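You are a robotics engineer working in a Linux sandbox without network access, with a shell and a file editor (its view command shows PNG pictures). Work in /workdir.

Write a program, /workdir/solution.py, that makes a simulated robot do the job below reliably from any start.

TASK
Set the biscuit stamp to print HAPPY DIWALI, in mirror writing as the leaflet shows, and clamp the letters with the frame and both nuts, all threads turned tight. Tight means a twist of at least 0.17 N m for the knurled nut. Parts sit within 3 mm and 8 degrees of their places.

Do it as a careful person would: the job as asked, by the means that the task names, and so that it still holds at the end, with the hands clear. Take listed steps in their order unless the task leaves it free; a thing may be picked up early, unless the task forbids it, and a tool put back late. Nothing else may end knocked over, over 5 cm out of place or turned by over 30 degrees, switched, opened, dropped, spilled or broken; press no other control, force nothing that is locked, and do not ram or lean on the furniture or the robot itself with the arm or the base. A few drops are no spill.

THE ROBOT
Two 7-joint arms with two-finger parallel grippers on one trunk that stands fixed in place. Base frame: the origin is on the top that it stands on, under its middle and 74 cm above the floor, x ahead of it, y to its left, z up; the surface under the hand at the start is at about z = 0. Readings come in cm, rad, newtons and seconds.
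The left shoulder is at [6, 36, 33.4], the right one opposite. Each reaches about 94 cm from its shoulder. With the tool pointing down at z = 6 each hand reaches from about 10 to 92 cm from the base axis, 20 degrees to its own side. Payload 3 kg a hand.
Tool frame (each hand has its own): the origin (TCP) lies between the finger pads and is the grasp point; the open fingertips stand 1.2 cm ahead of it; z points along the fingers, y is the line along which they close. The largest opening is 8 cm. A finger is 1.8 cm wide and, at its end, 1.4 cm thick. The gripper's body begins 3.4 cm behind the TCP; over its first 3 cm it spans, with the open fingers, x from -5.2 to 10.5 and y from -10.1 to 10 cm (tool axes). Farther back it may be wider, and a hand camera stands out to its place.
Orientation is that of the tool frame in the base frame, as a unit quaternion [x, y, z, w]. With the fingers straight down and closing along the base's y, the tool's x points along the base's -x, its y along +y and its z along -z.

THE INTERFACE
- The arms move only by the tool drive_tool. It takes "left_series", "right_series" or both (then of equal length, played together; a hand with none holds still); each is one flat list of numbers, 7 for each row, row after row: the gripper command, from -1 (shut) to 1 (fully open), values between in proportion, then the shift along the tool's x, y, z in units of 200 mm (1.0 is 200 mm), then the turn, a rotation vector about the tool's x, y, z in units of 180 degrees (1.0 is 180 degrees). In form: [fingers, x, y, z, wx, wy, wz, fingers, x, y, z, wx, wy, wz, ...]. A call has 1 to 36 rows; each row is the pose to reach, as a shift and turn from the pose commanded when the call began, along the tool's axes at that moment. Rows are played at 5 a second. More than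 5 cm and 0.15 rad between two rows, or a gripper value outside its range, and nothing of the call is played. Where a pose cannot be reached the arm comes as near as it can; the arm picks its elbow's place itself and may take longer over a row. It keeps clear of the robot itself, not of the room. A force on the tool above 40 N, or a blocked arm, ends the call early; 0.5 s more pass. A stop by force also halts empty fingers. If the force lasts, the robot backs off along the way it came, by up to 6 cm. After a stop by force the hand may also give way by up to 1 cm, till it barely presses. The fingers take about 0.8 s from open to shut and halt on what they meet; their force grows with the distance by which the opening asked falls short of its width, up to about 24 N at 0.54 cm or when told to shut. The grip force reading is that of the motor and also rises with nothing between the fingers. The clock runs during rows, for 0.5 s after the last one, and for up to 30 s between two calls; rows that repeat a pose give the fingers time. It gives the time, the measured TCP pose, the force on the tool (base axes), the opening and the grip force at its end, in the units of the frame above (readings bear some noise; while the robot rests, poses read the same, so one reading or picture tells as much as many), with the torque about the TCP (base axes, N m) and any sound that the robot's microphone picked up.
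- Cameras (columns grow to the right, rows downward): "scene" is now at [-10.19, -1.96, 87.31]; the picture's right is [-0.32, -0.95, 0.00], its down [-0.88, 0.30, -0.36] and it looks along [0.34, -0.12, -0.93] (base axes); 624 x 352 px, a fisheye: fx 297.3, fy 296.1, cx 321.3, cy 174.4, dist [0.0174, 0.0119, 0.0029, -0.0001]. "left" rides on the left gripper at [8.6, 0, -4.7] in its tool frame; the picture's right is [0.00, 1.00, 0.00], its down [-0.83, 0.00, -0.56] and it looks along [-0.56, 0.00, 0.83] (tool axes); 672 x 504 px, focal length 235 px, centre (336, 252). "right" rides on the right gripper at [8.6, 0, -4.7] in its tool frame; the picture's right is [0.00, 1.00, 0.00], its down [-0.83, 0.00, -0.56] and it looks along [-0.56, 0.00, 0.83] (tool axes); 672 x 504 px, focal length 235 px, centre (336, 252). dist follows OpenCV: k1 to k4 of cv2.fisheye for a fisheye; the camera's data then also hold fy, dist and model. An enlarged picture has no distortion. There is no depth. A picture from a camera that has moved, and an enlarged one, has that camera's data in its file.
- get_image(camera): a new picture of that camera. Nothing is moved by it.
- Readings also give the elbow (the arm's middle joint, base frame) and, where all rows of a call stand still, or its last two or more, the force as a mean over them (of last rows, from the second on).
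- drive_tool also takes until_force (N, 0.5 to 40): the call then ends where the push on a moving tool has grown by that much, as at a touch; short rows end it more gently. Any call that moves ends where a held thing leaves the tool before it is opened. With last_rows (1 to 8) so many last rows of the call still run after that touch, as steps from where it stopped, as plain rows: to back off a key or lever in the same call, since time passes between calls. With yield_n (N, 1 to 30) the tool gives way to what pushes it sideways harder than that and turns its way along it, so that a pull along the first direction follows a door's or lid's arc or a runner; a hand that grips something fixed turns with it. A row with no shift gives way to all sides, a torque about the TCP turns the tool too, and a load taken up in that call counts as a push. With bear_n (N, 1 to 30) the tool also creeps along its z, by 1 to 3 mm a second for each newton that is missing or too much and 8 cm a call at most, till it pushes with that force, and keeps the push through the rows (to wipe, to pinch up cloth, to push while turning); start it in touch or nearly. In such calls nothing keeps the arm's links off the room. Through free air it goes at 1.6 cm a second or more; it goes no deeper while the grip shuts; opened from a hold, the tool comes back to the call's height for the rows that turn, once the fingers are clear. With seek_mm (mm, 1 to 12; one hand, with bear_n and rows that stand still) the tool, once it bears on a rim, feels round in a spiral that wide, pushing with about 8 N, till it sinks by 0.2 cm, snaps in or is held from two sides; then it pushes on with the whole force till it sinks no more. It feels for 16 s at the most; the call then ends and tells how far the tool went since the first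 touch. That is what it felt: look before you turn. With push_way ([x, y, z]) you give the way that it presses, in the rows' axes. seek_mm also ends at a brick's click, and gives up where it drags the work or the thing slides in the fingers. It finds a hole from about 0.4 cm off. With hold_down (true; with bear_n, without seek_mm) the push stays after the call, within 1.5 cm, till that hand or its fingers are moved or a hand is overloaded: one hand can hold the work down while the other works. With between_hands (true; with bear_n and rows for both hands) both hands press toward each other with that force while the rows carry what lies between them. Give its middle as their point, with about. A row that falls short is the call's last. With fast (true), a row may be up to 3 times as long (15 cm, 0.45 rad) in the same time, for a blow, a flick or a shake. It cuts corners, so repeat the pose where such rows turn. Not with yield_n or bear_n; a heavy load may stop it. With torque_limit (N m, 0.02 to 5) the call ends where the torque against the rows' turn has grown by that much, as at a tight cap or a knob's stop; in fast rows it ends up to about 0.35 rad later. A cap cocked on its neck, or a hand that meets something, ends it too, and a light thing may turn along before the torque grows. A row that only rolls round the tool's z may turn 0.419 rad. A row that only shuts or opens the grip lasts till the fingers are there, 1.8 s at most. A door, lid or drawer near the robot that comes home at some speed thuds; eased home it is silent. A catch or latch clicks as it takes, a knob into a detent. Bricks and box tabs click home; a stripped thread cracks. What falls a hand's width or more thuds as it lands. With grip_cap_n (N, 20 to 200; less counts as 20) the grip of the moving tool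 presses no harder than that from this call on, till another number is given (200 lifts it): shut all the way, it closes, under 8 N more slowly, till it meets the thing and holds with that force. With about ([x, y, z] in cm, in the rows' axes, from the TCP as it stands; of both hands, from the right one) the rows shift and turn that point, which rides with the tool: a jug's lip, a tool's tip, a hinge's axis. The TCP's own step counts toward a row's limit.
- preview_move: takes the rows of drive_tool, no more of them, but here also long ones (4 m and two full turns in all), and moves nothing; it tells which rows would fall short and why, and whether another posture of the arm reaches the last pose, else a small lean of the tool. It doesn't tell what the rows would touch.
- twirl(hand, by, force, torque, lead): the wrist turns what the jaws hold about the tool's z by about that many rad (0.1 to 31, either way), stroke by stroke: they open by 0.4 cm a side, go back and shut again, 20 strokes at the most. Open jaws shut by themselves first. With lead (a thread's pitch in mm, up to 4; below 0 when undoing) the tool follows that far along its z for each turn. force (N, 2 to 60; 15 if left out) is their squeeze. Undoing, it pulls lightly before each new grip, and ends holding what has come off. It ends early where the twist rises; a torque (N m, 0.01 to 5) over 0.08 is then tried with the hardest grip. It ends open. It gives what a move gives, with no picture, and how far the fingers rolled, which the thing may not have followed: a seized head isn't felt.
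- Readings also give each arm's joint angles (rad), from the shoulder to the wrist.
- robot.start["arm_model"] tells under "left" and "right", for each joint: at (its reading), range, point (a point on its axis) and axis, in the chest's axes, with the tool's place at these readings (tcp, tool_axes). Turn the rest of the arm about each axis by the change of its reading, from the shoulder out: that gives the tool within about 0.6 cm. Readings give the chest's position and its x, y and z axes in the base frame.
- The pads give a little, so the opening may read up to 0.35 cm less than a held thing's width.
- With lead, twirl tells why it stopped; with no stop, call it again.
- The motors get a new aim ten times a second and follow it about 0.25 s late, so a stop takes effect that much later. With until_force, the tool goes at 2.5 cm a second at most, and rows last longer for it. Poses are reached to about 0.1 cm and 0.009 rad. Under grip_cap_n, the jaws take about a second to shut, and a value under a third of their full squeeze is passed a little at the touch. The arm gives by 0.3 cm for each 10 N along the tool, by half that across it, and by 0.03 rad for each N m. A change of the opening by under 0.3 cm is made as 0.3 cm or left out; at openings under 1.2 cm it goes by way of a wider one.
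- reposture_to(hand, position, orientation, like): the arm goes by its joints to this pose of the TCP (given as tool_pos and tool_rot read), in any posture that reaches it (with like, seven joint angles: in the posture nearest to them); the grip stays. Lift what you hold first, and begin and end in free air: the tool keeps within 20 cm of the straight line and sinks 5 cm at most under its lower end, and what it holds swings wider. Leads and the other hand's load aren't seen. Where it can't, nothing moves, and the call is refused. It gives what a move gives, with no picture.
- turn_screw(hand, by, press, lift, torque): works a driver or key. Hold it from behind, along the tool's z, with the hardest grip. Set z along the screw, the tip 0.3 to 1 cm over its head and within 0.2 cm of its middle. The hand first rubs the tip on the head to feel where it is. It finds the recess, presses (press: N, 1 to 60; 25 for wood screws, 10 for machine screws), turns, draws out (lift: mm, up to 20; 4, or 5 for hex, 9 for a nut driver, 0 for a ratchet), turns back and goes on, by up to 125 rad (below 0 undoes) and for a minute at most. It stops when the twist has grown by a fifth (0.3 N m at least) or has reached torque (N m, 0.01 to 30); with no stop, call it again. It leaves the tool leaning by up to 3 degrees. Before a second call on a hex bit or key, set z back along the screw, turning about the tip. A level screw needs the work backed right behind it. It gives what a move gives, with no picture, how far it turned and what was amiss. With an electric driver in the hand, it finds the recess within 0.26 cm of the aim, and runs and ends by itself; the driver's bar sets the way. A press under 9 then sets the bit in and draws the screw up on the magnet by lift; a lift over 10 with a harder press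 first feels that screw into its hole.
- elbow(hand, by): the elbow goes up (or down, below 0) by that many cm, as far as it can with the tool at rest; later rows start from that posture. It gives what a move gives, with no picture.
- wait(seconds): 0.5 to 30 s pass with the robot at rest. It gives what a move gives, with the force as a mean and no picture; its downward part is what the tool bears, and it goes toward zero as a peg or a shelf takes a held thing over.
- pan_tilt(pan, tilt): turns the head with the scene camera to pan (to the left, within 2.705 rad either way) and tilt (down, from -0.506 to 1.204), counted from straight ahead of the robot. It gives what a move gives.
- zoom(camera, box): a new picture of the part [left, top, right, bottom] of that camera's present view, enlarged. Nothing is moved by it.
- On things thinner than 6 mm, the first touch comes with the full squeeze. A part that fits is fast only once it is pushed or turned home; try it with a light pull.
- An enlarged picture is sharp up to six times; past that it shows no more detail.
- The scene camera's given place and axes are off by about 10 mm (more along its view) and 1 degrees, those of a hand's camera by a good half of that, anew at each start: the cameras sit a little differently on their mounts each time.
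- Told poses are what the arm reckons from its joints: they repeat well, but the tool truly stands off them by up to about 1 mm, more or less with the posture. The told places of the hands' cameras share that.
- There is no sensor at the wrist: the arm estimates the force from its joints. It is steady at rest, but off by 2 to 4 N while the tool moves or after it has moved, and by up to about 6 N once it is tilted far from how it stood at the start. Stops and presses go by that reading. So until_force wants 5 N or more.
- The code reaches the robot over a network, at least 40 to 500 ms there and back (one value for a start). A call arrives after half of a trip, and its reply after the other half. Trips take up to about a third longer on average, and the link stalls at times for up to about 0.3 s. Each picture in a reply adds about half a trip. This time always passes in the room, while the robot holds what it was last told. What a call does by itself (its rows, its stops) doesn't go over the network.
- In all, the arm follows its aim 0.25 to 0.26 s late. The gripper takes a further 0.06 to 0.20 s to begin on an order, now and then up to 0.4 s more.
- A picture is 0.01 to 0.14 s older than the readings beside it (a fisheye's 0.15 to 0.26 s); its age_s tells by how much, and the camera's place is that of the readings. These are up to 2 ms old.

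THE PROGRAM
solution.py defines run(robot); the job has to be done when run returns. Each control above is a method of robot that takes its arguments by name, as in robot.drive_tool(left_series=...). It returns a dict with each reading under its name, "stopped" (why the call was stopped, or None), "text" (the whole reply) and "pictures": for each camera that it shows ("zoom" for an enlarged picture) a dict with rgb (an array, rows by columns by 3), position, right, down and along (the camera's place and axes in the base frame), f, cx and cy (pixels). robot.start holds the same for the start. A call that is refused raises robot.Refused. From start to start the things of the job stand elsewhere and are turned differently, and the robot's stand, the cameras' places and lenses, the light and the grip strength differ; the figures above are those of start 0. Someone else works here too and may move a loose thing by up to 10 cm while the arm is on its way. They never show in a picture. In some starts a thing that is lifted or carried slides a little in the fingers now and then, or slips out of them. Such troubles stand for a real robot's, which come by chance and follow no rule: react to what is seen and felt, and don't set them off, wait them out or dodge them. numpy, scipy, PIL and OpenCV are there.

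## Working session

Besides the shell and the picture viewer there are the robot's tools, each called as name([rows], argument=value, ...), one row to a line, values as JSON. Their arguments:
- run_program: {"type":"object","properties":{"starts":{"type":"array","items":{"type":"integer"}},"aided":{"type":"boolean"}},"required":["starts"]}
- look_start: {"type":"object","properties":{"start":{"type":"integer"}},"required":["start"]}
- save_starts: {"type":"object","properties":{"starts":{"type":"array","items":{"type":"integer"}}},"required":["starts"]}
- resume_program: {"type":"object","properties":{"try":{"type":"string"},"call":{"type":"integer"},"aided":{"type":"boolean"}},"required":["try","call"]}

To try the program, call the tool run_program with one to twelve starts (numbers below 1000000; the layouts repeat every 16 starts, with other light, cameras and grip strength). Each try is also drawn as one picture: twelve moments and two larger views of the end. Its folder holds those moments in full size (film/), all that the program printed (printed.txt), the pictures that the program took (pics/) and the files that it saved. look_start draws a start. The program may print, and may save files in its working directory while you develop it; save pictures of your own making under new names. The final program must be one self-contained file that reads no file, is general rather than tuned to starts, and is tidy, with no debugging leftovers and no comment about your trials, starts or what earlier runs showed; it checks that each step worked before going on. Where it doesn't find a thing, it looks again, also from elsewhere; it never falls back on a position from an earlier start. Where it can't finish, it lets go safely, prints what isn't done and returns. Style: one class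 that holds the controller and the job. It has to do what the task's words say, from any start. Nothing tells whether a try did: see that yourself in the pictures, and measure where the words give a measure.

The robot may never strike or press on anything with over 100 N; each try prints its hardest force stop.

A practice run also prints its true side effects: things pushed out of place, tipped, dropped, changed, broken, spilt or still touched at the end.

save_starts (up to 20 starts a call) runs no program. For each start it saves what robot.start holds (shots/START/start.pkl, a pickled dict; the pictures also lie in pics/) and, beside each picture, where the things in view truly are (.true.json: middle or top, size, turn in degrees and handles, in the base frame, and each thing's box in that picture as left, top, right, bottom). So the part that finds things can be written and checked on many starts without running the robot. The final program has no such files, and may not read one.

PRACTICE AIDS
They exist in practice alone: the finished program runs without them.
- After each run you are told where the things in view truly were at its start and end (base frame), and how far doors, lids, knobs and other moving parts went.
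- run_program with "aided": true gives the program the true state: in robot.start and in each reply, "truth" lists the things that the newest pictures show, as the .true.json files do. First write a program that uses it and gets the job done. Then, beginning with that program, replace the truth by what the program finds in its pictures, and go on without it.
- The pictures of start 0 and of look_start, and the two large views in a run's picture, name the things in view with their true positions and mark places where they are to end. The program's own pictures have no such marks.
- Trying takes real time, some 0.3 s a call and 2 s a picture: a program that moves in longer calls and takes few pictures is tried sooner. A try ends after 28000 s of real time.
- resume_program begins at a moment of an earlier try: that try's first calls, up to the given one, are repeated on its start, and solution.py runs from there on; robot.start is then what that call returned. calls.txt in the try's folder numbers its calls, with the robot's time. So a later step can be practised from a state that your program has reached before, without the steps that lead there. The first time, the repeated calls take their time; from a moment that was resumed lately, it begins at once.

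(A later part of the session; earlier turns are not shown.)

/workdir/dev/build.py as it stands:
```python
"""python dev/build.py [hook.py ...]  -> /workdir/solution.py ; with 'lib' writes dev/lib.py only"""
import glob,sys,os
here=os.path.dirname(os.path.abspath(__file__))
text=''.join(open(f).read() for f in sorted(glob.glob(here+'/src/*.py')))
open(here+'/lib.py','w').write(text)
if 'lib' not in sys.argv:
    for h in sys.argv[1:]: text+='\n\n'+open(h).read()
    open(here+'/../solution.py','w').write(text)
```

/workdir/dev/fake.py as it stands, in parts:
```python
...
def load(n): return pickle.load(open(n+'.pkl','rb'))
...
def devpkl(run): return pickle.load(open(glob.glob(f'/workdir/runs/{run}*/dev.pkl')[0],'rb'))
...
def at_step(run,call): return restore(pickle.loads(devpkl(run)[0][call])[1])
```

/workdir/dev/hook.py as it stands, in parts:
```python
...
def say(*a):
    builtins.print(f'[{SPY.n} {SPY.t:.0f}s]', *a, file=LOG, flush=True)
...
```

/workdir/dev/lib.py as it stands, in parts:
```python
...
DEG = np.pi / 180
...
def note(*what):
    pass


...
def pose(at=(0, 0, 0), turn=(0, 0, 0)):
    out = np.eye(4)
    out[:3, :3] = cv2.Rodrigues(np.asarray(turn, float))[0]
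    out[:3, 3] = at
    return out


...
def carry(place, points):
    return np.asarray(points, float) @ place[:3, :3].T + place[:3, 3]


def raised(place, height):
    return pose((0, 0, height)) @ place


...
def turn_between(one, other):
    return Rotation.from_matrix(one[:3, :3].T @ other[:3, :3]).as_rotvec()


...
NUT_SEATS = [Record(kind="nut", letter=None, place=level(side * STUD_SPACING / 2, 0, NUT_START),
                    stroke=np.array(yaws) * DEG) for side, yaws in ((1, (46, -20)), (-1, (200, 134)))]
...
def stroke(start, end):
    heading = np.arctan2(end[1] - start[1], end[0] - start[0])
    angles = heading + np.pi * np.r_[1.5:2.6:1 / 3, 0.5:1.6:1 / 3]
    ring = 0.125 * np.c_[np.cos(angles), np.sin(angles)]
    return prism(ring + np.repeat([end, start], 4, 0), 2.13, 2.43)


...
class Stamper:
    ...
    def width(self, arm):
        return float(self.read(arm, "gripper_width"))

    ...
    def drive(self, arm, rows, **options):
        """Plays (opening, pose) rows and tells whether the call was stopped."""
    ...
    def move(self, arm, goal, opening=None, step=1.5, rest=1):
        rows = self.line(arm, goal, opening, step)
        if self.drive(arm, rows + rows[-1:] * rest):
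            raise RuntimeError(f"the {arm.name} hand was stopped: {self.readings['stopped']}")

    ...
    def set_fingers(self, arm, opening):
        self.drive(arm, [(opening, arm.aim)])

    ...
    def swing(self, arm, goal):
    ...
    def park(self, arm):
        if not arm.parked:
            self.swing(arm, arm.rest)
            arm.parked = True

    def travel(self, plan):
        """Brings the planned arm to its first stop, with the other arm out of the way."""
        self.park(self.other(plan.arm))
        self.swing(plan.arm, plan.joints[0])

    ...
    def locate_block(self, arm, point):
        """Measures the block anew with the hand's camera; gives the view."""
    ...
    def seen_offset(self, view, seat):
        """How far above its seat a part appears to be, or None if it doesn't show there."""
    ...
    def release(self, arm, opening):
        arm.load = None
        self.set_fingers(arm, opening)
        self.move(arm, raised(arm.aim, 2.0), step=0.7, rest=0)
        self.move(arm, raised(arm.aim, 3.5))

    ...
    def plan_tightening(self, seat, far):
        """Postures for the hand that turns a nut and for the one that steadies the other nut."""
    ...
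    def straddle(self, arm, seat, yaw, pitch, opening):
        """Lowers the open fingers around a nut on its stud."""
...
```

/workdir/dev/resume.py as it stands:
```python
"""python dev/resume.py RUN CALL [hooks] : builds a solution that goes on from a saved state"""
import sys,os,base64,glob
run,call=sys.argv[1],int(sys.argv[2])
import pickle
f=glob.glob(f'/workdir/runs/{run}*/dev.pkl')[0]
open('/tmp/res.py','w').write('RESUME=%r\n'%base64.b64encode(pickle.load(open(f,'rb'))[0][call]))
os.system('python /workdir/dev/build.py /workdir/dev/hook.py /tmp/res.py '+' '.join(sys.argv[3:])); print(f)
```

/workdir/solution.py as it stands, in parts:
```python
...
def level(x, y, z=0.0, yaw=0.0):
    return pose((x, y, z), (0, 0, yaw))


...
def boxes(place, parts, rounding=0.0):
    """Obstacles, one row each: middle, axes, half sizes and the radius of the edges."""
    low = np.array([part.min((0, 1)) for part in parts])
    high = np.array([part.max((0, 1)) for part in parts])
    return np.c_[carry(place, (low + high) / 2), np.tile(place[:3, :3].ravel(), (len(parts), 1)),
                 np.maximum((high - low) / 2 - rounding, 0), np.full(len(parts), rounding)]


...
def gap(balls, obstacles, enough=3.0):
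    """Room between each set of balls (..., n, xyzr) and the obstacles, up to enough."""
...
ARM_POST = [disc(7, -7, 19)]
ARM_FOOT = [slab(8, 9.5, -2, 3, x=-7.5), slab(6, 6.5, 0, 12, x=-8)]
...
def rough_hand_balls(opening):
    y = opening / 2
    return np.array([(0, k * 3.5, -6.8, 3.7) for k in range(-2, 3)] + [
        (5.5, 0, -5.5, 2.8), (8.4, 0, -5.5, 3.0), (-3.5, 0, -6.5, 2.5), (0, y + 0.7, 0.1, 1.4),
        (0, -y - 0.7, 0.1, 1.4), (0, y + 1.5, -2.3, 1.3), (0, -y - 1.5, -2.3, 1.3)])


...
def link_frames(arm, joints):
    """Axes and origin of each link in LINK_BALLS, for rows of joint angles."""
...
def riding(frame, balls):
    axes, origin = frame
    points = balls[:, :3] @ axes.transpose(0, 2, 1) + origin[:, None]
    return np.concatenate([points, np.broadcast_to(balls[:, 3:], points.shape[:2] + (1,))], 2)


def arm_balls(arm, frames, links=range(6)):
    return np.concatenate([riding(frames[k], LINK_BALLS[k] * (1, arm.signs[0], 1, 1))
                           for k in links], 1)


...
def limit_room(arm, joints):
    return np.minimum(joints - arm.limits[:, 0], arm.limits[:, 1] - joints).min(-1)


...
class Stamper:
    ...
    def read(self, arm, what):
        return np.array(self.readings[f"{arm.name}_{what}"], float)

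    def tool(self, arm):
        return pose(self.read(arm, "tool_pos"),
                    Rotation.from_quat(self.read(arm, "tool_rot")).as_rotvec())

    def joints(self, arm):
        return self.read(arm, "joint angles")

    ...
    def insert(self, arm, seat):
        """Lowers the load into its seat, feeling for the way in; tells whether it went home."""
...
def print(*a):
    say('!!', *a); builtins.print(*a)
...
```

```bash
cd /workdir; ls runs; ls runs/019_start0; grep -n "^\[\(29[2-9]\|3[0-3][0-9]\) " runs/019_start0/printed.txt | cut -c1-420 | head -50; grep -rh -i "twist\|twirl" runs/*/printed.txt | cut -c1-400 | sort | uniq -c | sort -rn | head -12
```

```text
002_start0
003_start0
004_start2
005_start2
006_start0
006_start1
006_start2
006_start3
006_start4
006_start5
006_start6
006_start7
007_start10
007_start11
007_start12
007_start13
007_start14
007_start15
007_start8
007_start9
008_start0
009_start0
010_start0
011_start0
012_start0
013_start0
014_start0
015_start2
016_start0
017_start0
018_start0
018_start1
018_start5
018_start8
019_start0
019_start1
019_start5
019_start8
020_start8
021_start8
calls.txt
dev.pkl
film
film.png
pics
printed.txt
solution.py
149:[292 377s] block [-0.01  0.   -0.01] -0.06 q0.91 err[ 0.05 -0.12]-0.2
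150:[292 377s] seen A tile [ 0.02 -0.03 -0.05] 1.0
151:[292 377s] ===== placing the L tile cpu12 pics67
152:[292 377s] plan left L[ 24.97 -37.86   1.22]-34 q0.87 cost3.2 pitch0 yaw-34 open2.9 direct 
154:[292 377s] ===== sorting things out cpu12 pics67
155:[304 383s] survey [0.33 0.84 0.61 0.96] [38.07 -2.  ] err[-0.03  0.  ]-0.2 I[48.3   7.83  1.22]29 q0.96; E[43.5  29.28  1.62]-90 q0.88; L[ 24.98 -37.86   1.22]-34 q0.88; T[ 35.95 -25.87   1.62]-92 q0.85; nut[ 44.15 -29.13   0.92]0 q0.99; nut[ 35.   -29.99   0.92]0 q0.97; frame[ 23.95 -27.4    1.17]178 tilt7 q0.93
156:[307 391s] block [-0.02 -0.    0.06] -0.04 q0.98 err[-0.05  0.  ]-0.2
157:[307 391s] seen H tile [-0.04  0.03 -0.08] 0.9
158:[307 391s] seen A tile [-0.01  0.02 -0.12] 0.72
159:[307 391s] seen P tile [ 0.    0.04 -0.02] 0.76
160:[307 391s] seen P tile [ 0.02  0.05 -0.06] 0.72
161:[307 391s] seen Y tile [-0.02  0.   -0.05] 0.73
162:[307 391s] seen D tile [ 0.03  0.05 -0.31] 0.93
163:[307 391s] seen I tile [-0.02  0.01 -0.18] 0.81
164:[307 391s] seen W tile [-0.05  0.08 -0.33] 0.9
165:[307 391s] seen A tile [-0.06 -0.02 -0.02] 0.67
166:[307 391s] ===== placing the L tile cpu15 pics77
167:[307 391s] plan right L[ 24.98 -37.86   1.22]-34 q0.88 cost3.3 pitch0 yaw-34 open2.9 direct 
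168:[311 400s] tray [-0.15 -0.08] 0.48
169:[311 400s] look right L[ 24.95 -37.98   1.22]-33 q0.81 err[-0.05  0.02  0.02]-1
170:[311 400s] plan right L[ 24.95 -37.98   1.22]-33 q0.81 cost2.1 pitch0 yaw-33 open2.9 direct at hand
171:[315 406s] grip 1.84 1.9 [0.04 0.02 0.02] [-1.   3.9  4.1]
172:[317 408s] REFUSED reposture_to it found no way there; nothing moved
173:[318 408s] REFUSED reposture_to it found no way there; nothing moved
174:[319 408s] REFUSED reposture_to it found no way there; nothing moved
175:[320 408s] REFUSED reposture_to it found no way there; nothing moved
176:[321 408s] REFUSED reposture_to it found no way there; nothing moved
177:[322 408s] REFUSED reposture_to it found no way there; nothing moved
179:[322 408s] ===== sorting things out cpu17 pics78
180:[323 410s] TEXT time_s: 410.5 left_tool_pos: [40.03, 36.03, 37.99] left_tool_rot: [0.0, 1.0, -0.001, -0.001] left_force: [-0.9, 1.4, 0.2] left_torque: [-0.09, -0.01, -0.01] left_gripper_width: 2.48 left_gripper_force: 0.1 left_joint angles: [-0.019, -0.691, 0.014, 2.583, 0.012, 1.251, -0.012] left_elbow: [-7.79, 35.59, 63.01] right_tool_pos: [24.94, -37.93, 9.66] right_tool_rot: [0.958, -0.287, 0.001, -0.001] rig
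182:[323 410s] ===== placing the L tile cpu17 pics78
183:[324 410s] REFUSED reposture_to it found no way there; nothing moved
184:[325 410s] REFUSED reposture_to it found no way there; nothing moved
185:[326 410s] REFUSED reposture_to it found no way there; nothing moved
186:[327 410s] REFUSED reposture_to it found no way there; nothing moved
187:[328 410s] REFUSED reposture_to it found no way there; nothing moved
188:[329 410s] REFUSED reposture_to it found no way there; nothing moved
190:[329 410s] ===== sorting things out cpu17 pics78
191:[330 412s] TEXT time_s: 412.5 left_tool_pos: [40.03, 36.04, 37.99] left_tool_rot: [0.0, 1.0, -0.001, -0.001] left_force: [-1.3, 1.1, 0.0] left_torque: [-0.06, -0.04, -0.01] left_gripper_width: 2.48 left_gripper_force: 0.1 left_joint angles: [-0.019, -0.691, 0.014, 2.583, 0.012, 1.251, -0.012] left_elbow: [-7.79, 35.59, 63.01] right_tool_pos: [24.94, -37.93, 9.66] right_tool_rot: [0.958, -0.287, 0.001, -0.001] rig
193:[330 412s] ===== placing the L tile cpu17 pics78
194:[331 412s] REFUSED reposture_to it found no way there; nothing moved
195:[332 412s] REFUSED reposture_to it found no way there; nothing moved
196:[333 412s] REFUSED reposture_to it found no way there; nothing moved
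197:[334 412s] REFUSED reposture_to it found no way there; nothing moved
198:[335 412s] REFUSED reposture_to it found no way there; nothing moved
199:[336 412s] REFUSED reposture_to it found no way there; nothing moved
201:[336 412s] ===== sorting things out cpu17 pics78
202:[337 414s] TEXT time_s: 414.4 left_tool_pos: [40.03, 36.04, 37.99] left_tool_rot: [0.0, 1.0, -0.001, -0.001] left_force: [-1.0, 1.3, 0.0] left_torque: [-0.08, -0.03, 0.0] left_gripper_width: 2.48 left_gripper_force: 0.0 left_joint angles: [-0.019, -0.691, 0.014, 2.583, 0.012, 1.251, -0.012] left_elbow: [-7.79, 35.59, 63.01] right_tool_pos: [24.94, -37.93, 9.66] right_tool_rot: [0.958, -0.287, 0.001, -0.001] right
204:[337 414s] ===== placing the L tile cpu17 pics78
205:[338 414s] REFUSED reposture_to it found no way there; nothing moved
```

```bash
cd /workdir; sed -n 180p runs/019_start0/printed.txt | cut -c1-1500; grep -n "^31[0-9]\|^ *31[0-9]" runs/019_start0/calls.txt | cut -c1-300; python - <<'E'
import pickle,numpy as np
s=pickle.load(open('shots/0/start.pkl','rb'))
print(np.array(s['arm_model']['right']['range']))
print(s['arm_model']['right'].keys())
E
grep -l -i "twirl" runs/*/solution.py; for r in 009 010 011 012 013 014; do echo == $r; grep -i "roll\|stop" runs/${r}_start0/printed.txt | cut -c1-330 | head -5; done
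```

```text
[323 410s] TEXT time_s: 410.5 left_tool_pos: [40.03, 36.03, 37.99] left_tool_rot: [0.0, 1.0, -0.001, -0.001] left_force: [-0.9, 1.4, 0.2] left_torque: [-0.09, -0.01, -0.01] left_gripper_width: 2.48 left_gripper_force: 0.1 left_joint angles: [-0.019, -0.691, 0.014, 2.583, 0.012, 1.251, -0.012] left_elbow: [-7.79, 35.59, 63.01] right_tool_pos: [24.94, -37.93, 9.66] right_tool_rot: [0.958, -0.287, 0.001, -0.001] rig
310:310 399.5 s drive_tool
311:311 399.6 s zoom
312:312 401.4 s drive_tool
313:313 402.2 s drive_tool
314:314 404.5 s drive_tool
315:315 405.5 s drive_tool
316:316 408.1 s drive_tool
317:317 410.5 s drive_tool
318:318 412.5 s drive_tool
319:319 414.4 s drive_tool
[[-2.86234  2.86234]
 [-1.72788  1.72788]
 [-2.86234  2.86234]
 [ 0.10472  3.03687]
 [-2.86234  2.86234]
 [-0.57596  3.12414]
 [-3.64774  2.07694]]
dict_keys(['at', 'range', 'point', 'axis', 'slides', 'tcp', 'tool_axes'])
runs/008_start0/solution.py
runs/009_start0/solution.py
runs/010_start0/solution.py
== 009
right -> [ 35.  -30.1   8. ] at [ 35.12 -30.12   7.88] rot err 0.0066 F [-2.3, 1.9, 2.1] w 4.03 stop None pics [] t 37.1
right -> [ 35.  -30.1   1.8] at [ 35.11 -30.11   1.69] rot err 0.0066 F [-0.7, 2.7, 3.3] w 4.03 stop None pics [] t 38.8
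right -> [ 35.  -30.1   1.8] at [ 35.11 -30.11   1.69] rot err 0.0066 F [-0.6, 2.7, 3.5] w 2.45 stop None pics [] t 40.7
right -> [ 35.  -30.1   9. ] at [ 35.08 -30.12   8.84] rot err 0.0066 F [-2.8, 2.4, 1.2] w 0.0 stop stopped in row 4 (right hand): the held thing left the tool; the commanded pose is now the measured one pics [] t 42.4
right -> [38.21 -8.98  6.  ] at [38.17 -8.97  5.93] rot err 0.0031 F [-3.5, 1.4, 1.5] w 0.0 stop None pics [] t 44.8
== 010
right -> [ 35.9 -30.    8. ] at [ 35.85 -30.05   8.07] rot err 0.0042 F [-3.8, 0.7, 2.1] w 4.03 stop None pics [] t 45.1
right -> [ 35.8 -29.9   1.8] at [ 35.81 -29.88   1.89] rot err 0.0035 F [-1.4, 2.2, 2.8] w 4.03 stop None pics [] t 47.0
right -> [ 35.8 -29.9   1.8] at [ 35.81 -29.87   1.89] rot err 0.0035 F [-1.3, 2.3, 3.2] w 2.41 stop None pics [] t 48.6
right -> [ 35.8 -29.9   9. ] at [ 35.8  -29.88   9.07] rot err 0.0035 F [-2.3, 2.4, -0.5] w 2.41 stop None pics [] t 50.7
right -> [38.21 -8.98  6.  ] at [38.11 -9.01  6.06] rot err 0.0072 F [-3.8, 1.2, 0.8] w 2.41 stop None pics [] t 53.1
== 011
right -> [37.82 -9.    7.  ] at [38.09 -8.96 11.24] rot err 1.7123 F [-1.8, 1.7, -0.8] w 3.85 stop None pics [] t 170.4
right -> [37.82 -9.    4.3 ] at [38.12 -8.92  8.58] rot err 1.7123 F [-1.4, 1.7, 1.3] w 3.02 stop None pics [] t 171.5
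right -> [38.11 -8.9   7.81] at [38.11 -8.92  7.8 ] rot err 0.0062 F [-1.5, 2.6, -0.2] w 2.99 stop None pics [] t 348.4
right -> [37.82 -9.    9.  ] at [37.83 -9.04  8.97] rot err 0.0062 F [-1.7, 0.9, 0.8] w 2.99 stop None pics [] t 349.4
== 012
right -> [37.82 -9.    7.  ] at [37.86 -8.99  6.99] rot err 0.0026 F [-2.8, 1.6, 2.5] w 3.85 stop None pics [] t 176.0
right -> [37.82 -9.    4.3 ] at [37.82 -9.01  4.26] rot err 0.0026 F [-2.1, 2.3, 2.9] w 3.02 stop None pics [] t 177.1
9 221.5 [37.77, -8.88, 4.0] yaw 124.3 F [-1.1, 2.6, 0.6] M [-0.25, -0.18, 0.26] w 2.38 24.1 | stopped in row 2 (right hand): the torque grew by the amount [([44.9, -10.0], 171.0), (3.3, 110.0)] {}
stopped in row 2 (right hand): the torque grew by the amount asked; the commanded pose is now the measured one
right -> [37.88 -8.96  3.99] at [37.73 -8.96  3.98] rot err 0.0 F [-0.7, 3.8, 1.3] w 3.06 stop None pics [] t 232.6
== 013
left -> [50. 25. 25.] at [50.   24.95 25.03] rot err 0.0045 F [0.0, 0.3, 0.1] w 7.99 stop None pics [] t 202.9
left -> [39.66 12.04 14.  ] at [39.63 12.01 13.93] rot err 0.0041 F [-1.9, 1.4, 0.0] w 4.61 stop None pics [] t 206.3
left -> [39.66  6.04  5.  ] at [39.7   6.14  5.05] rot err 0.0129 F [-1.2, 4.6, 3.9] w 4.61 stop None pics [] t 207.6
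left -> [39.66  6.04  3.  ] at [39.69  6.11  4.95] rot err 0.0128 F [-1.5, 3.1, 1.4] w 4.61 stop stopped in row 1 (left hand): the force on the tool changed by as much as was asked (hand on the other arm); the commanded pose now lies on the row's line, as far along as the tool got pics [] t 208.4
 208.4 [37.79, -9.14, 4.14] yaw 133.8 F [-2.4, 0.3, 0.7] Mz -0.03 w 3.06 LF [-1.5, 3.1, 1.4] | stopped in row 1 (left hand): the force on the tool changed by as much [([38.7, -1.8], -97.0), (3.4, 19.0)]
== 014
left -> [50. 25. 25.] at [49.95 25.   24.96] rot err 0.0045 F [0.0, 0.8, 0.0] w 7.99 stop None pics [] t 202.9
left -> [39.66 12.04 14.  ] at [39.66 11.95 13.98] rot err 0.0039 F [-0.4, 0.6, 0.1] w 4.61 stop None pics [] t 206.3
left -> [39.66  6.04  5.  ] at [39.68  6.06  4.97] rot err 0.003 F [0.1, 0.6, 1.2] w 4.61 stop None pics [] t 207.6
left -> [39.66  6.04  3.  ] at [39.7   6.    3.82] rot err 0.003 F [-0.5, 0.9, 1.6] w 4.61 stop stopped in row 8 (left hand): the force on the tool changed by as much as was asked; the commanded pose now lies on the row's line, as far along as the tool got pics [] t 209.8
 209.8 [37.82, -9.02, 4.22] yaw 134.1 F [-2.1, 1.7, 1.4] Mz 0.15 w 3.06 LF [-0.5, 0.9, 1.6] | stopped in row 8 (left hand): the force on the tool changed by as much [([38.7, -1.7], -97.0), (3.4, 19.0)]
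```

View /workdir/runs/019_start0/film.png

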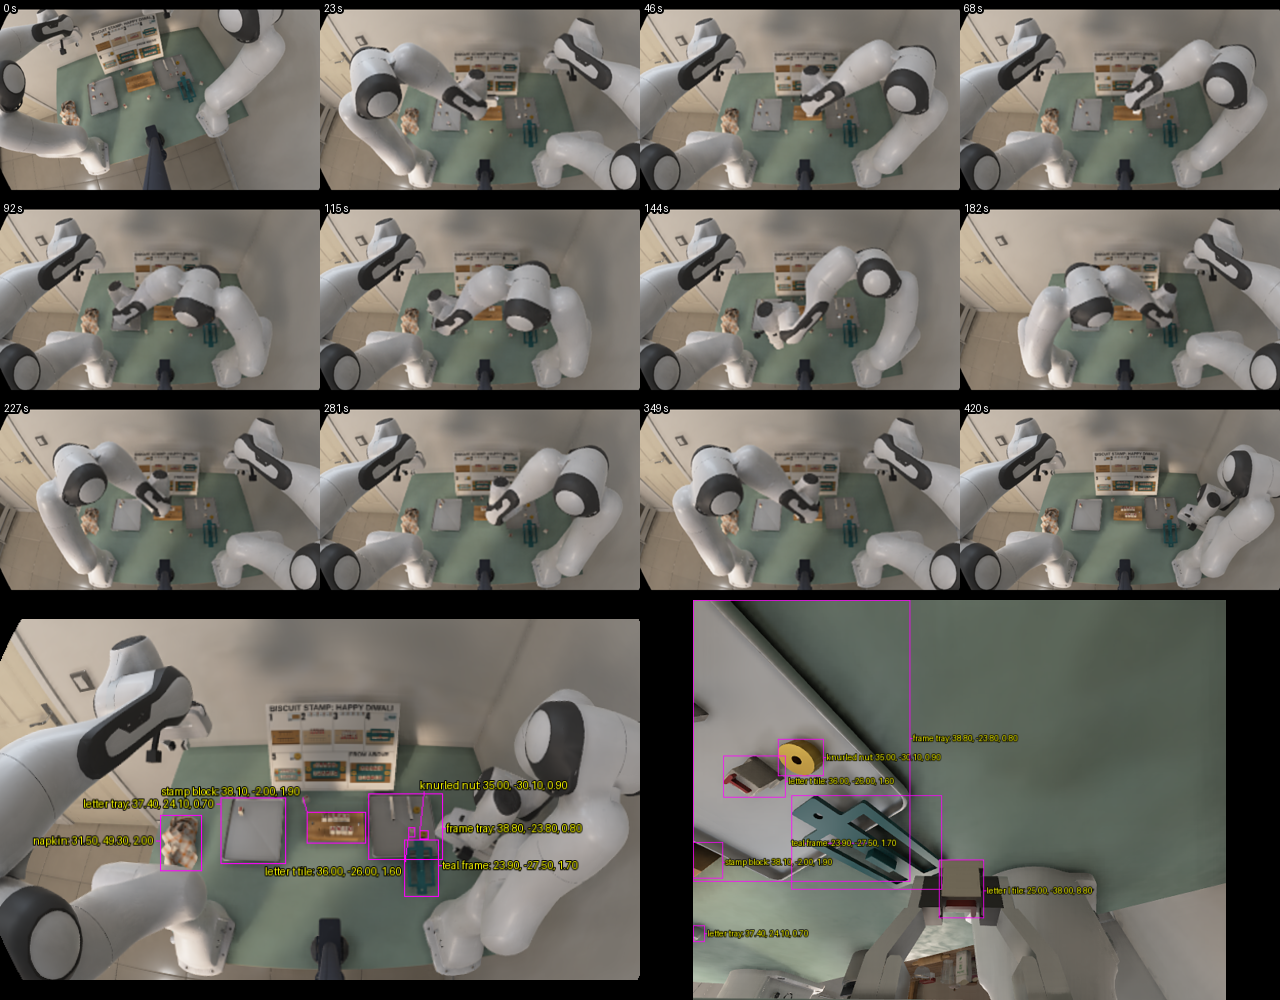

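```bash
cd /workdir; cat > /tmp/q1.py <<'E'
import sys; sys.path.insert(0,'/workdir/dev')
from fake import *
print(sorted(devpkl('019_start0')[0]))
for call in (322,323,330):
    c=at_step('019_start0',call); a=c.arms[1]; j=c.joints(a)
    print(call,j,limit_room(a,j),c.tool(a)[:3,3],c.read(a,'elbow'))
    fr=link_frames(a,j); hand=riding(fr[-1],rough_hand_balls(2))
    outer=np.concatenate([arm_balls(a,fr,(4,5)),hand],1)[:,:,None]; inner=arm_balls(a,fr,(0,1))[:,None]
    own=np.linalg.norm(outer[...,:3]-inner[...,:3],axis=3)-outer[...,3]-inner[...,3]
    print(' own',own.min(), 'post', gap(outer[:,:,0],boxes(level(*a.shoulder[:2]),ARM_POST,7),10), gap(outer[:,:,0],boxes(level(*a.shoulder[:2]),ARM_FOOT,2),10))
    print(c.readings['text'][-400:])
E
python /tmp/q1.py; grep -n "twirl" -A3 runs/010_start0/solution.py | head -30; cat runs/010_start0/printed.txt | cut -c1-600 | tail -12
```

```text
[0, 6, 51, 72, 92, 112, 136, 209, 230, 252, 272, 292, 307, 322, 323, 329, 330, 336, 337, 343, 344, 350, 351, 352]
322 [ 0.72  0.12 -1.    2.86 -2.69 -0.24 -0.13] 0.16934000000000005 [ 24.92 -37.94   7.99] [ 16.8  -35.7   64.21]
 own 3.1841100606834587 post [6.48] [10.]
5, 4.2, -0.6]
right_torque: [-0.41, -0.05, 0.11]
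right_gripper_width: 1.84
right_gripper_force: 23.6
right_joint angles: [0.724, 0.122, -1.002, 2.857, -2.693, -0.241, -0.127]
right_elbow: [16.8, -35.7, 64.21]
right joints allow a turn about the tool's z of: [0.524, -1.396]
chest position: [0.01, -0.0, 33.42]
chest axes: [[1.0, 0.0, 0.0], [0.0, 1.0, 0.0], [0.0, 0.0, 1.0]]
head pan, tilt: [0.0, 1.0]
323 [ 1.18  0.08 -1.39  2.84 -2.88 -0.29  0.12] -0.013659999999999783 [ 24.94 -37.93   9.66] [ 15.  -35.5  64.8]
 own 0.931162803557136 post [6.81] [10.]
 -1.388, 2.843, -2.876, -0.293, 0.122]
right_elbow: [15.0, -35.5, 64.8]
right hand out of reach, approached as far as the arm can: row 3 (row 3: the arm would meet the robot's body; short by 1.0 cm and 0.0 rad)
right joints allow a turn about the tool's z of: [0.0, -1.396]
chest position: [0.01, -0.0, 33.42]
chest axes: [[1.0, 0.0, 0.0], [0.0, 1.0, 0.0], [0.0, 0.0, 1.0]]
head pan, tilt: [0.0, 1.0]
330 [ 1.18  0.08 -1.39  2.84 -2.88 -0.29  0.12] -0.013659999999999783 [ 24.94 -37.93   9.66] [ 15.  -35.5  64.8]
 own 0.931162803557136 post [6.81] [10.]
 -1.388, 2.843, -2.876, -0.293, 0.122]
right_elbow: [15.0, -35.5, 64.8]
right hand out of reach, approached as far as the arm can: row 1 (row 1: the arm would meet the robot's body; short by 0.9 cm and 0.0 rad)
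right joints allow a turn about the tool's z of: [0.0, -1.396]
chest position: [0.01, -0.0, 33.42]
chest axes: [[1.0, 0.0, 0.0], [0.0, 1.0, 0.0], [0.0, 0.0, 1.0]]
head pan, tilt: [0.0, 1.0]
181:        c.last=robot.twirl(hand=h,by=6.28 if k<2 else 31,lead=1.0,torque=0.3); brief(c.last)
182-        c.zoom_at(h,[S[0],S[1],4],f'n6{k}',z=2.5); print([t for t in load(f'n6{k}')['truth'] if 'nut' in t['name']])
183-    c.cmd[h]=c.pose(h); c.g[h]=0
184-    c.move(h,[S[0],S[1],12],hold=1); c.zoom_at(h,[S[0],S[1],3],'n7',z=2.5)
right -> [ 35.8 -29.9   1.8] at [ 35.81 -29.87   1.89] rot err 0.0035 F [-1.3, 2.3, 3.2] w 2.41 stop None pics [] t 48.6
right -> [ 35.8 -29.9   9. ] at [ 35.8  -29.88   9.07] rot err 0.0035 F [-2.3, 2.4, -0.5] w 2.41 stop None pics [] t 50.7
right -> [38.21 -8.98  6.  ] at [38.11 -9.01  6.06] rot err 0.0072 F [-3.8, 1.2, 0.8] w 2.41 stop None pics [] t 53.1
right -> [38.21 -8.98  4.  ] at [38.2  -8.96  4.87] rot err 0.0072 F [-2.9, 1.2, 2.6] w 2.41 stop stopped in row 10 (right hand): the force on the tool changed by as much as was asked; the commanded pose now lies on the row's line, as far along as the tool got pics [] t 56.0
    56.0 [38.2, -8.96, 4.87] F [-2.9, 1.2, 2.6] M [-0.2, -0.26, 0.17] w 2.41 | stopped in row 10 (right hand): the force on the tool changed by as much as was asked; the commanded pose now lies on the row's line, as far along as the tool got | ["stopped in row 10 (right hand): the force on the tool changed by as much as was asked; the commanded pose now lies on the row's line, as far along as the tool got"] [([38.3, -1.7, 1.9], -90.0), ([38.2, -8.9, 3.9], -153.0)]
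    75.4 [38.02, -8.92, 4.77] F [-1.3, 4.2, 1.2] M [-0.29, -0.19, 0.21] w 3.82 | None | ['fingers rolled: 6.283\nstrokes: 3'] [([38.3, -1.8, 1.9], -92.0), ([38.0, -9.0, 3.8], -152.0)]
[{'name': 'knurled nut', 'centre': [44.1, -29.2, 0.9], 'size': [2.5, 2.5, 1.0], 'yaw': -140.0, 'tilt': 0, 'foot_top_z': [0.4, 1.5]}, {'name': 'knurled nut', 'centre': [38.0, -9.0, 3.8], 'size': [2.5, 2.5, 1.0], 'yaw': -152.0, 'tilt': 0, 'foot_top_z': [3.3, 4.4]}]
    103.9 [37.97, -8.95, 4.68] F [-2.5, 3.7, 1.8] M [-0.5, -0.38, 0.1] w 3.82 | None | ['fingers rolled: 6.283\nstrokes: 3'] [([38.4, -1.7, 1.9], -93.0), ([44.1, -29.2, 0.9], -140.0), ([38.0, -8.9, 3.7], -152.0)]
[{'name': 'knurled nut', 'centre': [44.1, -29.2, 0.9], 'size': [2.5, 2.5, 1.0], 'yaw': -140.0, 'tilt': 0, 'foot_top_z': [0.4, 1.5]}, {'name': 'knurled nut', 'centre': [38.0, -8.9, 3.7], 'size': [2.5, 2.5, 1.0], 'yaw': -152.0, 'tilt': 0, 'foot_top_z': [3.2, 4.3]}]
    166.4 [37.83, -8.98, 4.56] F [-2.0, 2.2, 1.3] M [-0.26, -0.36, 0.03] w 3.85 | None | ['fingers rolled: 16.057\nstrokes: 6'] [([38.6, -1.9, 1.9], -96.0), ([44.1, -29.2, 0.9], -140.0), ([37.8, -9.0, 3.5], 8.0)]
[{'name': 'knurled nut', 'centre': [37.8, -9.0, 3.5], 'size': [2.5, 2.5, 1.0], 'yaw': 8.0, 'tilt': 0, 'foot_top_z': [2.9, 4.0]}]
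right -> [38.21 -8.98 12.  ] at [38.19 -8.87 11.95] rot err 0.0045 F [-1.6, 3.0, 0.3] w 3.85 stop None pics [] t 167.9
```

```bash
cd /workdir; grep -n "stroke" runs/019_start8/printed.txt | sed -n '26,46p' | cut -c1-200; echo; grep "stroke" runs/021_start8/log.txt | sed -n '1,3p;28,48p;76,90p' | cut -c1-170
```

```text
269:[497 791s] stroke 25 0.016 2.4 [ 0.6  0.3 -1.8] [ 0.7  0.2 -1.7] [-1.  -0.4  1.5] [-0.07 -0.08 -0.1 ]
270:[499 796s] stroke 26 0.004 2.42 [ 0.6  0.5 -1.8] [ 0.6  0.2 -1.7] [-2.1  1.   1.3] [-0.17 -0.16 -0.09]
271:[501 800s] stroke 27 0.000 2.4 [ 0.6  0.3 -1.8] [ 0.6  0.3 -1.8] [-0.7 -1.8  1.4] [ 0.26 -0.08 -0.14]
272:[503 804s] stroke 28 0.001 2.38 [ 0.6  0.2 -1.9] [ 0.6  0.3 -1.6] [0.1 0.6 1.6] [ 0.02 -0.3  -0.06]
273:[505 808s] stroke 29 0.001 2.38 [ 0.7  0.2 -1.8] [ 0.7  0.3 -1.6] [-0.7 -0.2  1.5] [ 0.04 -0.17  0.02]
274:[507 813s] stroke 30 0.013 2.4 [ 0.6  0.3 -1.7] [ 0.7  0.4 -1.8] [-1.  -0.3  2.7] [ 0.07 -0.27  0.05]
275:[509 817s] stroke 31 0.040 2.38 [ 0.7  0.4 -1.8] [ 0.4  0.2 -1.8] [-3.1  0.2  0. ] [ 0.02 -0.37  0.02]
276:[511 821s] stroke 32 0.159 2.42 [ 0.5  0.3 -1.9] [-0.6  0.4 -1.8] [ 1.3 -1.5  2. ] [ 0.12 -0.04  0.06]
277:[513 825s] stroke 33 0.027 2.42 [ 0.   0.6 -1.9] [-0.2  0.5 -1.7] [ 1.5 -1.   0.4] [-0.13 -0.11 -0.04]
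278:[515 829s] stroke 34 0.063 2.42 [ 0.1  0.5 -1.9] [-0.3  0.9 -1.7] [-0.8 -2.6  1.7] [ 0.32 -0.19  0.02]
279:[517 834s] stroke 35 0.164 2.42 [-0.1  0.6 -2. ] [-1.1  2.  -2.4] [ 0.7 -0.8  3.2] [ 0.03 -0.05  0.11]
280:[519 838s] stroke 36 0.057 2.42 [-0.3  1.9 -3.1] [ 0.1  1.9 -2.9] [-0.3 -2.2  1.9] [-0.08 -0.19 -0.04]
281:[521 842s] stroke 37 0.116 2.42 [ 0.4  1.7 -3. ] [-0.4  1.8 -3.1] [ 0.1 -0.2  0.4] [ 0.02 -0.15 -0.06]
282:[523 847s] stroke 38 0.046 2.42 [ 0.   1.7 -3. ] [-0.3  1.9 -3. ] [-0.1 -2.3  3.2] [ 0.19 -0.14 -0.06]
283:[525 851s] stroke 39 0.041 2.42 [ 0.1  1.9 -3.1] [-0.2  1.8 -2.9] [ 0.2 -0.7  1.7] [-0.1   0.04 -0.16]
284:[527 855s] stroke 40 0.103 2.42 [ 0.4  1.7 -3.1] [-0.3  1.9 -2.6] [ 1.  -1.7  1.8] [ 0.06 -0.02 -0.06]
285:[529 859s] stroke 41 0.175 2.42 [ 0.2  1.8 -3.2] [-1.   2.  -2.7] [1.1 1.8 1.4] [-0.41 -0.15  0.18]
286:[531 864s] stroke 42 0.057 2.42 [ 0.   1.8 -2.8] [-0.4  1.8 -2.9] [ 1.8 -1.6  1.8] [ 0.01 -0.26  0.12]
287:[533 868s] stroke 43 0.027 2.42 [-0.2  1.7 -2.6] [ 0.   1.8 -2.8] [ 0.6 -2.4  0.7] [ 0.01 -0.13  0.01]
288:[535 872s] stroke 44 0.113 2.42 [ 0.4  1.7 -3.1] [-0.4  1.6 -3. ] [-0.1  0.3  2.1] [0.03 0.02 0.04]
317:[575 932s] stroke 0 0.175 2.42 [-1.2  1.4 -1.4] [-2.4  1.6 -1.2] [-2.3 -0.6  1.5] [ 0.02 -0.32 -0.03]

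[449 684s] stroke (0, 0.2) 2.4 66 [ 0.01 -0.01 -0.02] [-2.2  1.1 -1.1] 0.04 
[452 688s] stroke (1, 0.2) 2.45 66 [ 0.04 -0.02 -0.04] [-2.1  1.1 -1.3] 0.08 
[455 694s] stroke (2, 0.2) 2.45 66 [ 0.05  0.01 -0.01] [-2.1  1.3 -1.1] 0.02 
[530 823s] stroke (27, 0.2) 2.4 66 [-0.02 -0.   -0.02] [-2.2  1.2 -1.2] -0.16 
[533 828s] stroke (28, 0.2) 2.38 66 [-0.02  0.02 -0.08] [-2.2  1.2 -1.3] -0.03 
[536 833s] stroke (29, 0.2) 2.38 66 [-0.   -0.02 -0.01] [-2.3  1.3 -1.2] 0.08 
[539 838s] stroke (30, 0.2) 2.4 66 [-0.    0.04 -0.08] [-2.2  1.2 -1.3] 0.07 
[542 843s] stroke (31, 0.2) 2.38 66 [ 0.06 -0.02  0.02] [-2.7  1.4 -1.2] 0.09 
[545 848s] stroke (32, 0.2) 2.38 15 [0.04 0.01 0.02] [-2.4  0.6 -1.3] 0.16 stopped in row 3 (left hand): the torque grew by the amount asked; the commanded pose is now th
[548 852s] stroke (33, 0.2) 2.4 23 [ 0.04 -0.01  0.01] [-2.7  0.6 -1.4] -0.08 stopped in row 3 (left hand): the torque grew by the amount asked; the commanded pose is now
[551 857s] stroke (34, 0.2) 2.42 66 [-0.01  0.02 -0.  ] [-3.6  1.8 -0.8] 0.06 
[554 861s] stroke (35, 0.2) 2.42 29 [0.01 0.06 0.02] [-1.8  1.9 -1.3] -0.02 stopped in row 4 (left hand): the torque grew by the amount asked; the commanded pose is now t
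[557 866s] stroke (36, 0.2) 2.4 24 [ 0.09  0.01 -0.02] [-2.2  1.8 -1.4] 0.05 stopped in row 3 (left hand): the torque grew by the amount asked; the commanded pose is now 
[560 870s] stroke (37, 0.2) 2.4 27 [0.02 0.01 0.03] [-2.1  1.7 -1.3] -0.1 stopped in row 3 (left hand): the torque grew by the amount asked; the commanded pose is now the
[563 874s] stroke (38, 0.25) 2.38 22 [ 0.03 -0.02 -0.  ] [-2.6  2.  -1.2] 0.05 stopped in row 3 (left hand): the torque grew by the amount asked; the commanded pose is no
[566 878s] stroke (39, 0.25) 2.4 27 [ 0.04 -0.   -0.02] [-2.4  1.2 -1.5] -0.01 stopped in row 3 (left hand): the torque grew by the amount asked; the commanded pose is no
[569 882s] stroke (40, 0.3) 2.4 27 [-0.    0.04 -0.02] [-2.2  1.2 -1.6] -0.15 stopped in row 3 (left hand): the torque grew by the amount asked; the commanded pose is now
[572 887s] stroke (41, 0.3) 2.42 66 [ 0.14 -0.02  0.02] [-3.5  1.4 -1.2] 0.0 
[575 892s] stroke (42, 0.35) 2.42 66 [ 0.04 -0.   -0.  ] [-3.7  1.9 -0.9] 0.22 
[578 897s] stroke (43, 0.35) 2.38 54 [ 0.03 -0.02  0.03] [-2.7  1.6 -1.5] -0.03 stopped in row 4 (left hand): the torque grew by the amount asked; the commanded pose is n
[581 903s] stroke (44, 0.4) 2.42 66 [ 0.03 -0.    0.05] [-3.4  1.9 -1.9] -0.02 
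[584 908s] stroke (45, 0.4) 2.45 66 [0.05 0.03 0.01] [-3.   1.6 -1.5] 0.02 
[587 913s] stroke (46, 0.5) 2.42 66 [0.03 0.01 0.05] [-3.2  2.  -1.3] 0.09 
[590 918s] stroke (47, 0.5) 2.42 66 [0.06 0.03 0.03] [-3.1  2.1 -1.4] 0.25 
[697 1142s] stroke (27, 0.2) 2.4 66 [-0.   -0.04 -0.01] [-0.3  2.3  1.3] -0.04 
[700 1148s] stroke (28, 0.2) 2.42 66 [ 0.02 -0.04  0.01] [-0.1  2.3  1.6] -0.12 
[703 1153s] stroke (29, 0.2) 2.42 14 [ 0.04 -0.02 -0.  ] [-0.5  2.1  1.7] -0.01 stopped in row 3 (right hand): the torque grew by the amount asked; the commanded pose is 
[706 1158s] stroke (30, 0.2) 2.38 66 [ 0.02 -0.01 -0.02] [0.  2.3 1.5] -0.14 
[709 1165s] stroke (31, 0.2) 2.4 66 [-0.01  0.02 -0.  ] [-0.2  2.2  1.6] -0.17 
[712 1171s] stroke (32, 0.2) 2.42 66 [ 0.02 -0.02 -0.01] [-0.4  2.2  1.6] -0.06 
[715 1178s] stroke (33, 0.2) 2.42 66 [ 0.07 -0.01 -0.03] [0.1 2.2 1.8] 0.04 
[718 1185s] stroke (34, 0.2) 2.38 66 [ 0.03  0.04 -0.05] [-0.2  2.1  1.6] -0.13 
[721 1192s] stroke (35, 0.2) 2.38 61 [ 0.02  0.04 -0.03] [-0.3  2.2  1.7] -0.13 stopped in row 8 (right hand): the torque grew by the amount asked; the commanded pose is 
[724 1197s] stroke (36, 0.2) 2.38 6 [-0.07  0.02 -0.  ] [-0.6  2.3  2.1] 0.11 stopped in row 3 (right hand): the torque grew by the amount asked; the commanded pose is no
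[727 1201s] stroke (37, 0.2) 2.38 4 [-0.04  0.03 -0.  ] [0.1 2.5 2.3] 0.01 stopped in row 2 (right hand): the torque grew by the amount asked; the commanded pose is now t
[730 1205s] stroke (38, 0.25) 2.38 4 [ 0.03  0.02 -0.04] [-0.8  2.2  2.8] -0.03 stopped in row 2 (right hand): the torque grew by the amount asked; the commanded pose is 
[733 1210s] stroke (39, 0.25) 2.38 36 [-0.02 -0.05 -0.03] [0.6 1.7 2.1] -0.11 stopped in row 5 (right hand): the torque grew by the amount asked; the commanded pose is no
[736 1218s] stroke (40, 0.3) 2.38 65 [-0.07  0.05 -0.02] [1.2 0.8 2.4] 0.17 
[739 1224s] stroke (41, 0.3) 2.42 43 [-0.05  0.03  0.01] [-2.  -0.4  1.4] -0.01 stopped in row 7 (right hand): the torque grew by the amount asked; the commanded pose is 
```

```bash
cd /workdir; cat > /tmp/job3.py <<'E'
def short(r):
    return ' | '.join(l for l in r['text'].split('\n') if not l.startswith(('left_', 'right_', 'chest', 'head', 'time_s', 'truth', 'left joints', 'right joints')))[:500]
def job(self):
    for seat in NUT_SEATS[::-1]:
        far = NUT_SEATS[seat is NUT_SEATS[0]]
        plan = self.plan_tightening(seat, far)
        arm, holder = plan.turn.arm, plan.hold.arm
        self.travel(plan.hold)
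        self.straddle(holder, far, np.arctan2(0, far.place[0, 3]), -20 * DEG, 2.9)
        self.swing(arm, plan.turn.joints[0])
        self.straddle(arm, seat, seat.stroke[0], 0.0, 3.05)
        base = arm.aim
        at = lambda deg: base @ level(0, 0, 0, deg * DEG)
        sweep = [at(d) for d in (0, 22, 44, 66)]
        one = [(0.0, t) for t in sweep + sweep[-1:]] + [(3.05, t) for t in sweep[::-1] + sweep[:1]]
        for k in range(9):
            self.drive(arm, one * 3)
            say('fast', k, self.width(arm), self.read(holder, 'force'), self.readings['stopped'])
        self.seen_offset(self.locate_block(arm, carry(self.block, seat.place[:3, 3])), seat)
        mid = 46 if seat is NUT_SEATS[0] else 20
        across = self.block[:3, 1]
        if seat is NUT_SEATS[1]:
            for k in range(16):
                self.move(arm, at(0), 3.05)
                before = self.tool(arm); slack = self.read(holder, 'force')
                self.readings = self.robot.twirl(hand=arm.name, by=0.75, lead=1.0, torque=0.25, force=24)
                arm.aim = self.tool(arm)
                say('twirl', k, f'{np.degrees(turn_between(before, self.tool(arm))[2]):.0f}', (self.tool(arm) - before)[:3, 3], self.width(arm), self.read(holder, 'force'), short(self.readings))
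        else:
            for k in range(22):
                self.drive(arm, [(3.05, arm.aim), (3.05, at(mid)), (3.05, at(mid - 20))])
                slack = self.read(holder, 'force')
                self.drive(arm, [(0.0, at(mid + d)) for d in (-20, -7, 7, 20)])
                say('own', k, self.width(arm), f"{(self.read(holder, 'force') - slack) @ across * 0.144:.2f}", slack, self.read(holder, 'force'), self.read(arm, 'torque')[2])
            self.drive(arm, [(3.05, arm.aim), (3.05, at(mid)), (3.05, at(mid - 20))])
            self.set_fingers(arm, 0.0)
            r = self.robot.drive_tool(**{arm.name + '_series': [v for d in range(4, 41, 4) for v in (-1, 0, 0, 0, 0, 0, d / 180)], holder.name + '_series': [2.9 / 4 - 1, 0, 0, 0, 0, 0, 0] * 10})
            self.readings = r; arm.aim = self.tool(arm)
            say([(k, v) for k, v in r.items() if 'force' in k])
        self.release(arm, 3.05)
        self.seen_offset(self.locate_block(arm, carry(self.block, seat.place[:3, 3])), seat)
        self.release(holder, 3.3)
        note('step', self, 'parted')
        for a in self.arms: self.move(a, raised(a.aim, 8))
        for a in (holder, arm): self.move(a, pose((0, 10 * np.sign(a.shoulder[1]), 5)) @ a.aim)
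        for a in self.arms: self.park(a)
E
python dev/resume.py 019_start8 436 /tmp/job3.py
```

```text
/workdir/runs/019_start8/dev.pkl
```

resume_program(try="019_start8", call=436, aided=true)

```text
start 8: the program ran to its end; ended at 682 s after 12 calls; force stops 0; side effects: stamp i is still touched; picture: runs/022_start8/film.png
truly, at the start (base frame, cm): stamp block middle [38.7, -3.0, 1.9], turned -96.0 degrees; letter h tile middle [38.2, 23.6, 1.6], turned -88.0 degrees; letter a tile middle [30.8, 16.5, 1.6], turned -100.0 degrees; letter p tile middle [27.1, -3.8, 1.2], turned 163.0 degrees; letter p tile middle [22.8, 11.5, 1.2], turned -5.0 degrees; letter d tile middle [57.7, 23.1, 1.2], turned -61.0 degrees; letter i tile middle [48.4, -9.5, 1.2], turned 83.0 degrees; letter w tile middle [30.7, -29.1, 1.6], turned -34.0 degrees; letter a tile middle [38.4, 18.4, 1.6], turned -88.0 degrees; letter l tile middle [41.7, -23.1, 1.6], turned 77.0 degrees; letter i tile middle [21.0, 2.4, 1.2], turned -8.0 degrees; teal frame middle [36.0, -44.2, 1.4], turned -169.0 degrees; knurled nut middle [43.3, -37.1, 0.9], turned -52.0 degrees; knurled nut middle [26.0, -13.0, 0.5], turned 92.0 degrees; letter e tile middle [44.4, 23.8, 1.6], turned -88.0 degrees; stamp leaflet middle [62.3, -5.1, 13.3], turned -89.0 degrees
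truly, at the end (base frame, cm): stamp block middle [38.7, -2.8, 1.9], turned -96.0 degrees; letter h tile middle [40.5, -6.6, 3.0], turned -96.0 degrees; letter a tile middle [36.6, -1.7, 3.0], turned -95.0 degrees; letter p tile middle [40.9, -3.0, 3.0], turned -96.0 degrees; letter p tile middle [41.1, -1.3, 3.0], turned -96.0 degrees; letter y tile middle [41.3, 0.4, 3.0], turned -96.0 degrees; letter d tile middle [36.1, -7.0, 3.0], turned -96.0 degrees; letter i tile middle [37.0, 1.8, 3.0], turned 84.0 degrees; letter w tile middle [36.5, -3.5, 3.0], turned -96.0 degrees; letter a tile middle [40.7, -4.8, 3.0], turned -96.0 degrees; letter l tile middle [36.8, 0.0, 3.0], turned -96.0 degrees; letter i tile middle [36.2, -5.3, 3.0], turned 83.0 degrees; teal frame middle [38.7, -2.9, 3.1], turned -96.0 degrees; knurled nut middle [39.4, 4.3, 3.9], turned 84.0 degrees; knurled nut middle [38.0, -10.0, 3.9], turned 64.0 degrees; letter tray middle [38.4, 18.4, 0.7], turned -88.0 degrees
Traceback (most recent call last):
  File "solution.py", line 1799, in run
    globals().get('job', Stamper.work)(c)
    ~~~~~~~~~~~~~~~~~~~~~~~~~~~~~~~~~~^^^
  File "solution.py", line 1819, in job
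    self.straddle(arm, seat, seat.stroke[0], 0.0, 3.05)
    ~~~~~~~~~~~~~^^^^^^^^^^^^^^^^^^^^^^^^^^^^^^^^^^^^^^
  File "solution.py", line 1590, in straddle
    raise RuntimeError("the fingers met something at the nut")
RuntimeError: the fingers met something at the nut
```

```bash
cd /workdir; cat runs/022_start8/log.txt; grep -n "^\[4[34][0-9] " runs/019_start8/printed.txt | cut -c1-200 | head -20; head -12 runs/021_start8/log.txt; ls runs/022_start8/pics runs/022_start8/film
```

```text
[440 668s] block [ 0.05  0.01 -0.01] -0.04 q0.97 err[0.06 0.02]0.1
[440 668s] seen nut [-0.01 -0.01 -0.02] 0.73
[445 676s] block [-0.14 -0.24  0.01] 0.02 q0.97 err[-0.07 -0.21]0.1
[445 676s] seen nut [-0.01  0.01 -0.02] 0.58
[447 680s] stop 0.82 [-0.5 -1.   1.9] stopped in row 8 (left hand): the force on the tool changed 
[448 682s] stop 0.82 [-0.8 -1.   2.1] stopped in row 3 (left hand): the force on the tool changed 
[448 682s] !! Traceback (most recent call last):
  File "solution.py", line 1799, in run
    globals().get('job', Stamper.work)(c)
    ~~~~~~~~~~~~~~~~~~~~~~~~~~~~~~~~~~^^^
  File "solution.py", line 1819, in job
    self.straddle(arm, seat, seat.stroke[0], 0.0, 3.05)
    ~~~~~~~~~~~~~^^^^^^^^^^^^^^^^^^^^^^^^^^^^^^^^^^^^^^
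  File "solution.py", line 1590, in straddle
    raise RuntimeError("the fingers met something at the nut")
RuntimeError: the fingers met something at the nut

[448 682s] END cpu1 pics2
234:[430 651s] stop 0.52 [-1.5  1.3 -0.1] stopped in row 5 (right hand): the force on the tool changed
235:[431 653s] stop 0.52 [-1.3  1.3 -0.1] stopped in row 3 (right hand): the force on the tool changed
236:[431 653s] insert (0, 0.08) h0.14 [ 0.03 -0.04  0.14] [-1.3  1.3 -0.1] True
237:[436 661s] block [ 0.03  0.07 -0.  ] -0.54 q0.99 err[0.01 0.02]0.1
238:[436 661s] seen nut [0.   0.01 0.01] 0.83
239:[436 661s] ===== tightening a nut cpu19 pics99
240:[439 666s] block [ 0.04  0.02 -0.01] 0.01 q1.00 err[0.05 0.03]0.1
241:[439 666s] seen nut [-0.01 -0.   -0.01] 0.71
242:[444 675s] block [-0.12 -0.24  0.  ] -0.03 q0.97 err[-0.07 -0.2 ]0.1
243:[444 675s] seen nut [-0.01  0.01 -0.02] 0.55
244:[447 682s] stroke 0 0.030 2.4 [ 0.8  0.3 -1.5] [ 1.   0.2 -1.7] [-0.9  1.3  0.9] [-0.23 -0.05 -0.04]
245:[449 686s] stroke 1 0.016 2.42 [ 0.7  0.4 -1.7] [ 0.8  0.3 -1.7] [-0.7  0.3  1.7] [-0.05 -0.13 -0.03]
[440 668s] block [ 0.05  0.01 -0.01] -0.04 q0.97 err[0.06 0.02]0.1
[440 668s] seen nut [-0.01 -0.01 -0.02] 0.73
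[445 676s] block [-0.14 -0.24  0.01] 0.01 q0.98 err[-0.08 -0.22]0.1
[445 676s] seen nut [-0.01  0.   -0.  ] 0.55
[449 684s] stroke (0, 0.2) 2.4 66 [ 0.01 -0.01 -0.02] [-2.2  1.1 -1.1] 0.04 
[452 688s] stroke (1, 0.2) 2.45 66 [ 0.04 -0.02 -0.04] [-2.1  1.1 -1.3] 0.08 
[455 694s] stroke (2, 0.2) 2.45 66 [ 0.05  0.01 -0.01] [-2.1  1.3 -1.1] 0.02 
[458 699s] stroke (3, 0.2) 2.42 66 [ 0.03 -0.05  0.01] [-2.2  1.2 -1.2] -0.08 
[461 704s] stroke (4, 0.2) 2.4 66 [ 0.04 -0.06 -0.04] [-2.1  1.2 -1.1] 0.0 
[464 709s] stroke (5, 0.2) 2.4 66 [ 0.02 -0.04 -0.01] [-2.3  1.3 -1. ] 0.13 stopped in row 4 (left hand): the torque grew by the amount asked; the commanded pose is now the measured one
[467 714s] stroke (6, 0.2) 2.42 66 [-0.06 -0.02  0.02] [-2.2  1.3 -1.2] -0.13 
[470 719s] stroke (7, 0.2) 2.45 66 [ 0.02  0.06 -0.05] [-2.2  1.3 -1.2] -0.07 
runs/022_start8/film:
00_661s.png
01_661s.png
02_661s.png
03_661s.png
04_661s.png
05_661s.png
06_682s.png
07_682s.png
08_682s.png
09_682s.png
10_682s.png
11_682s.png

runs/022_start8/pics:
487_zoom.json
487_zoom.png
491_zoom.json
491_zoom.png
496_zoom.json
496_zoom.png
```

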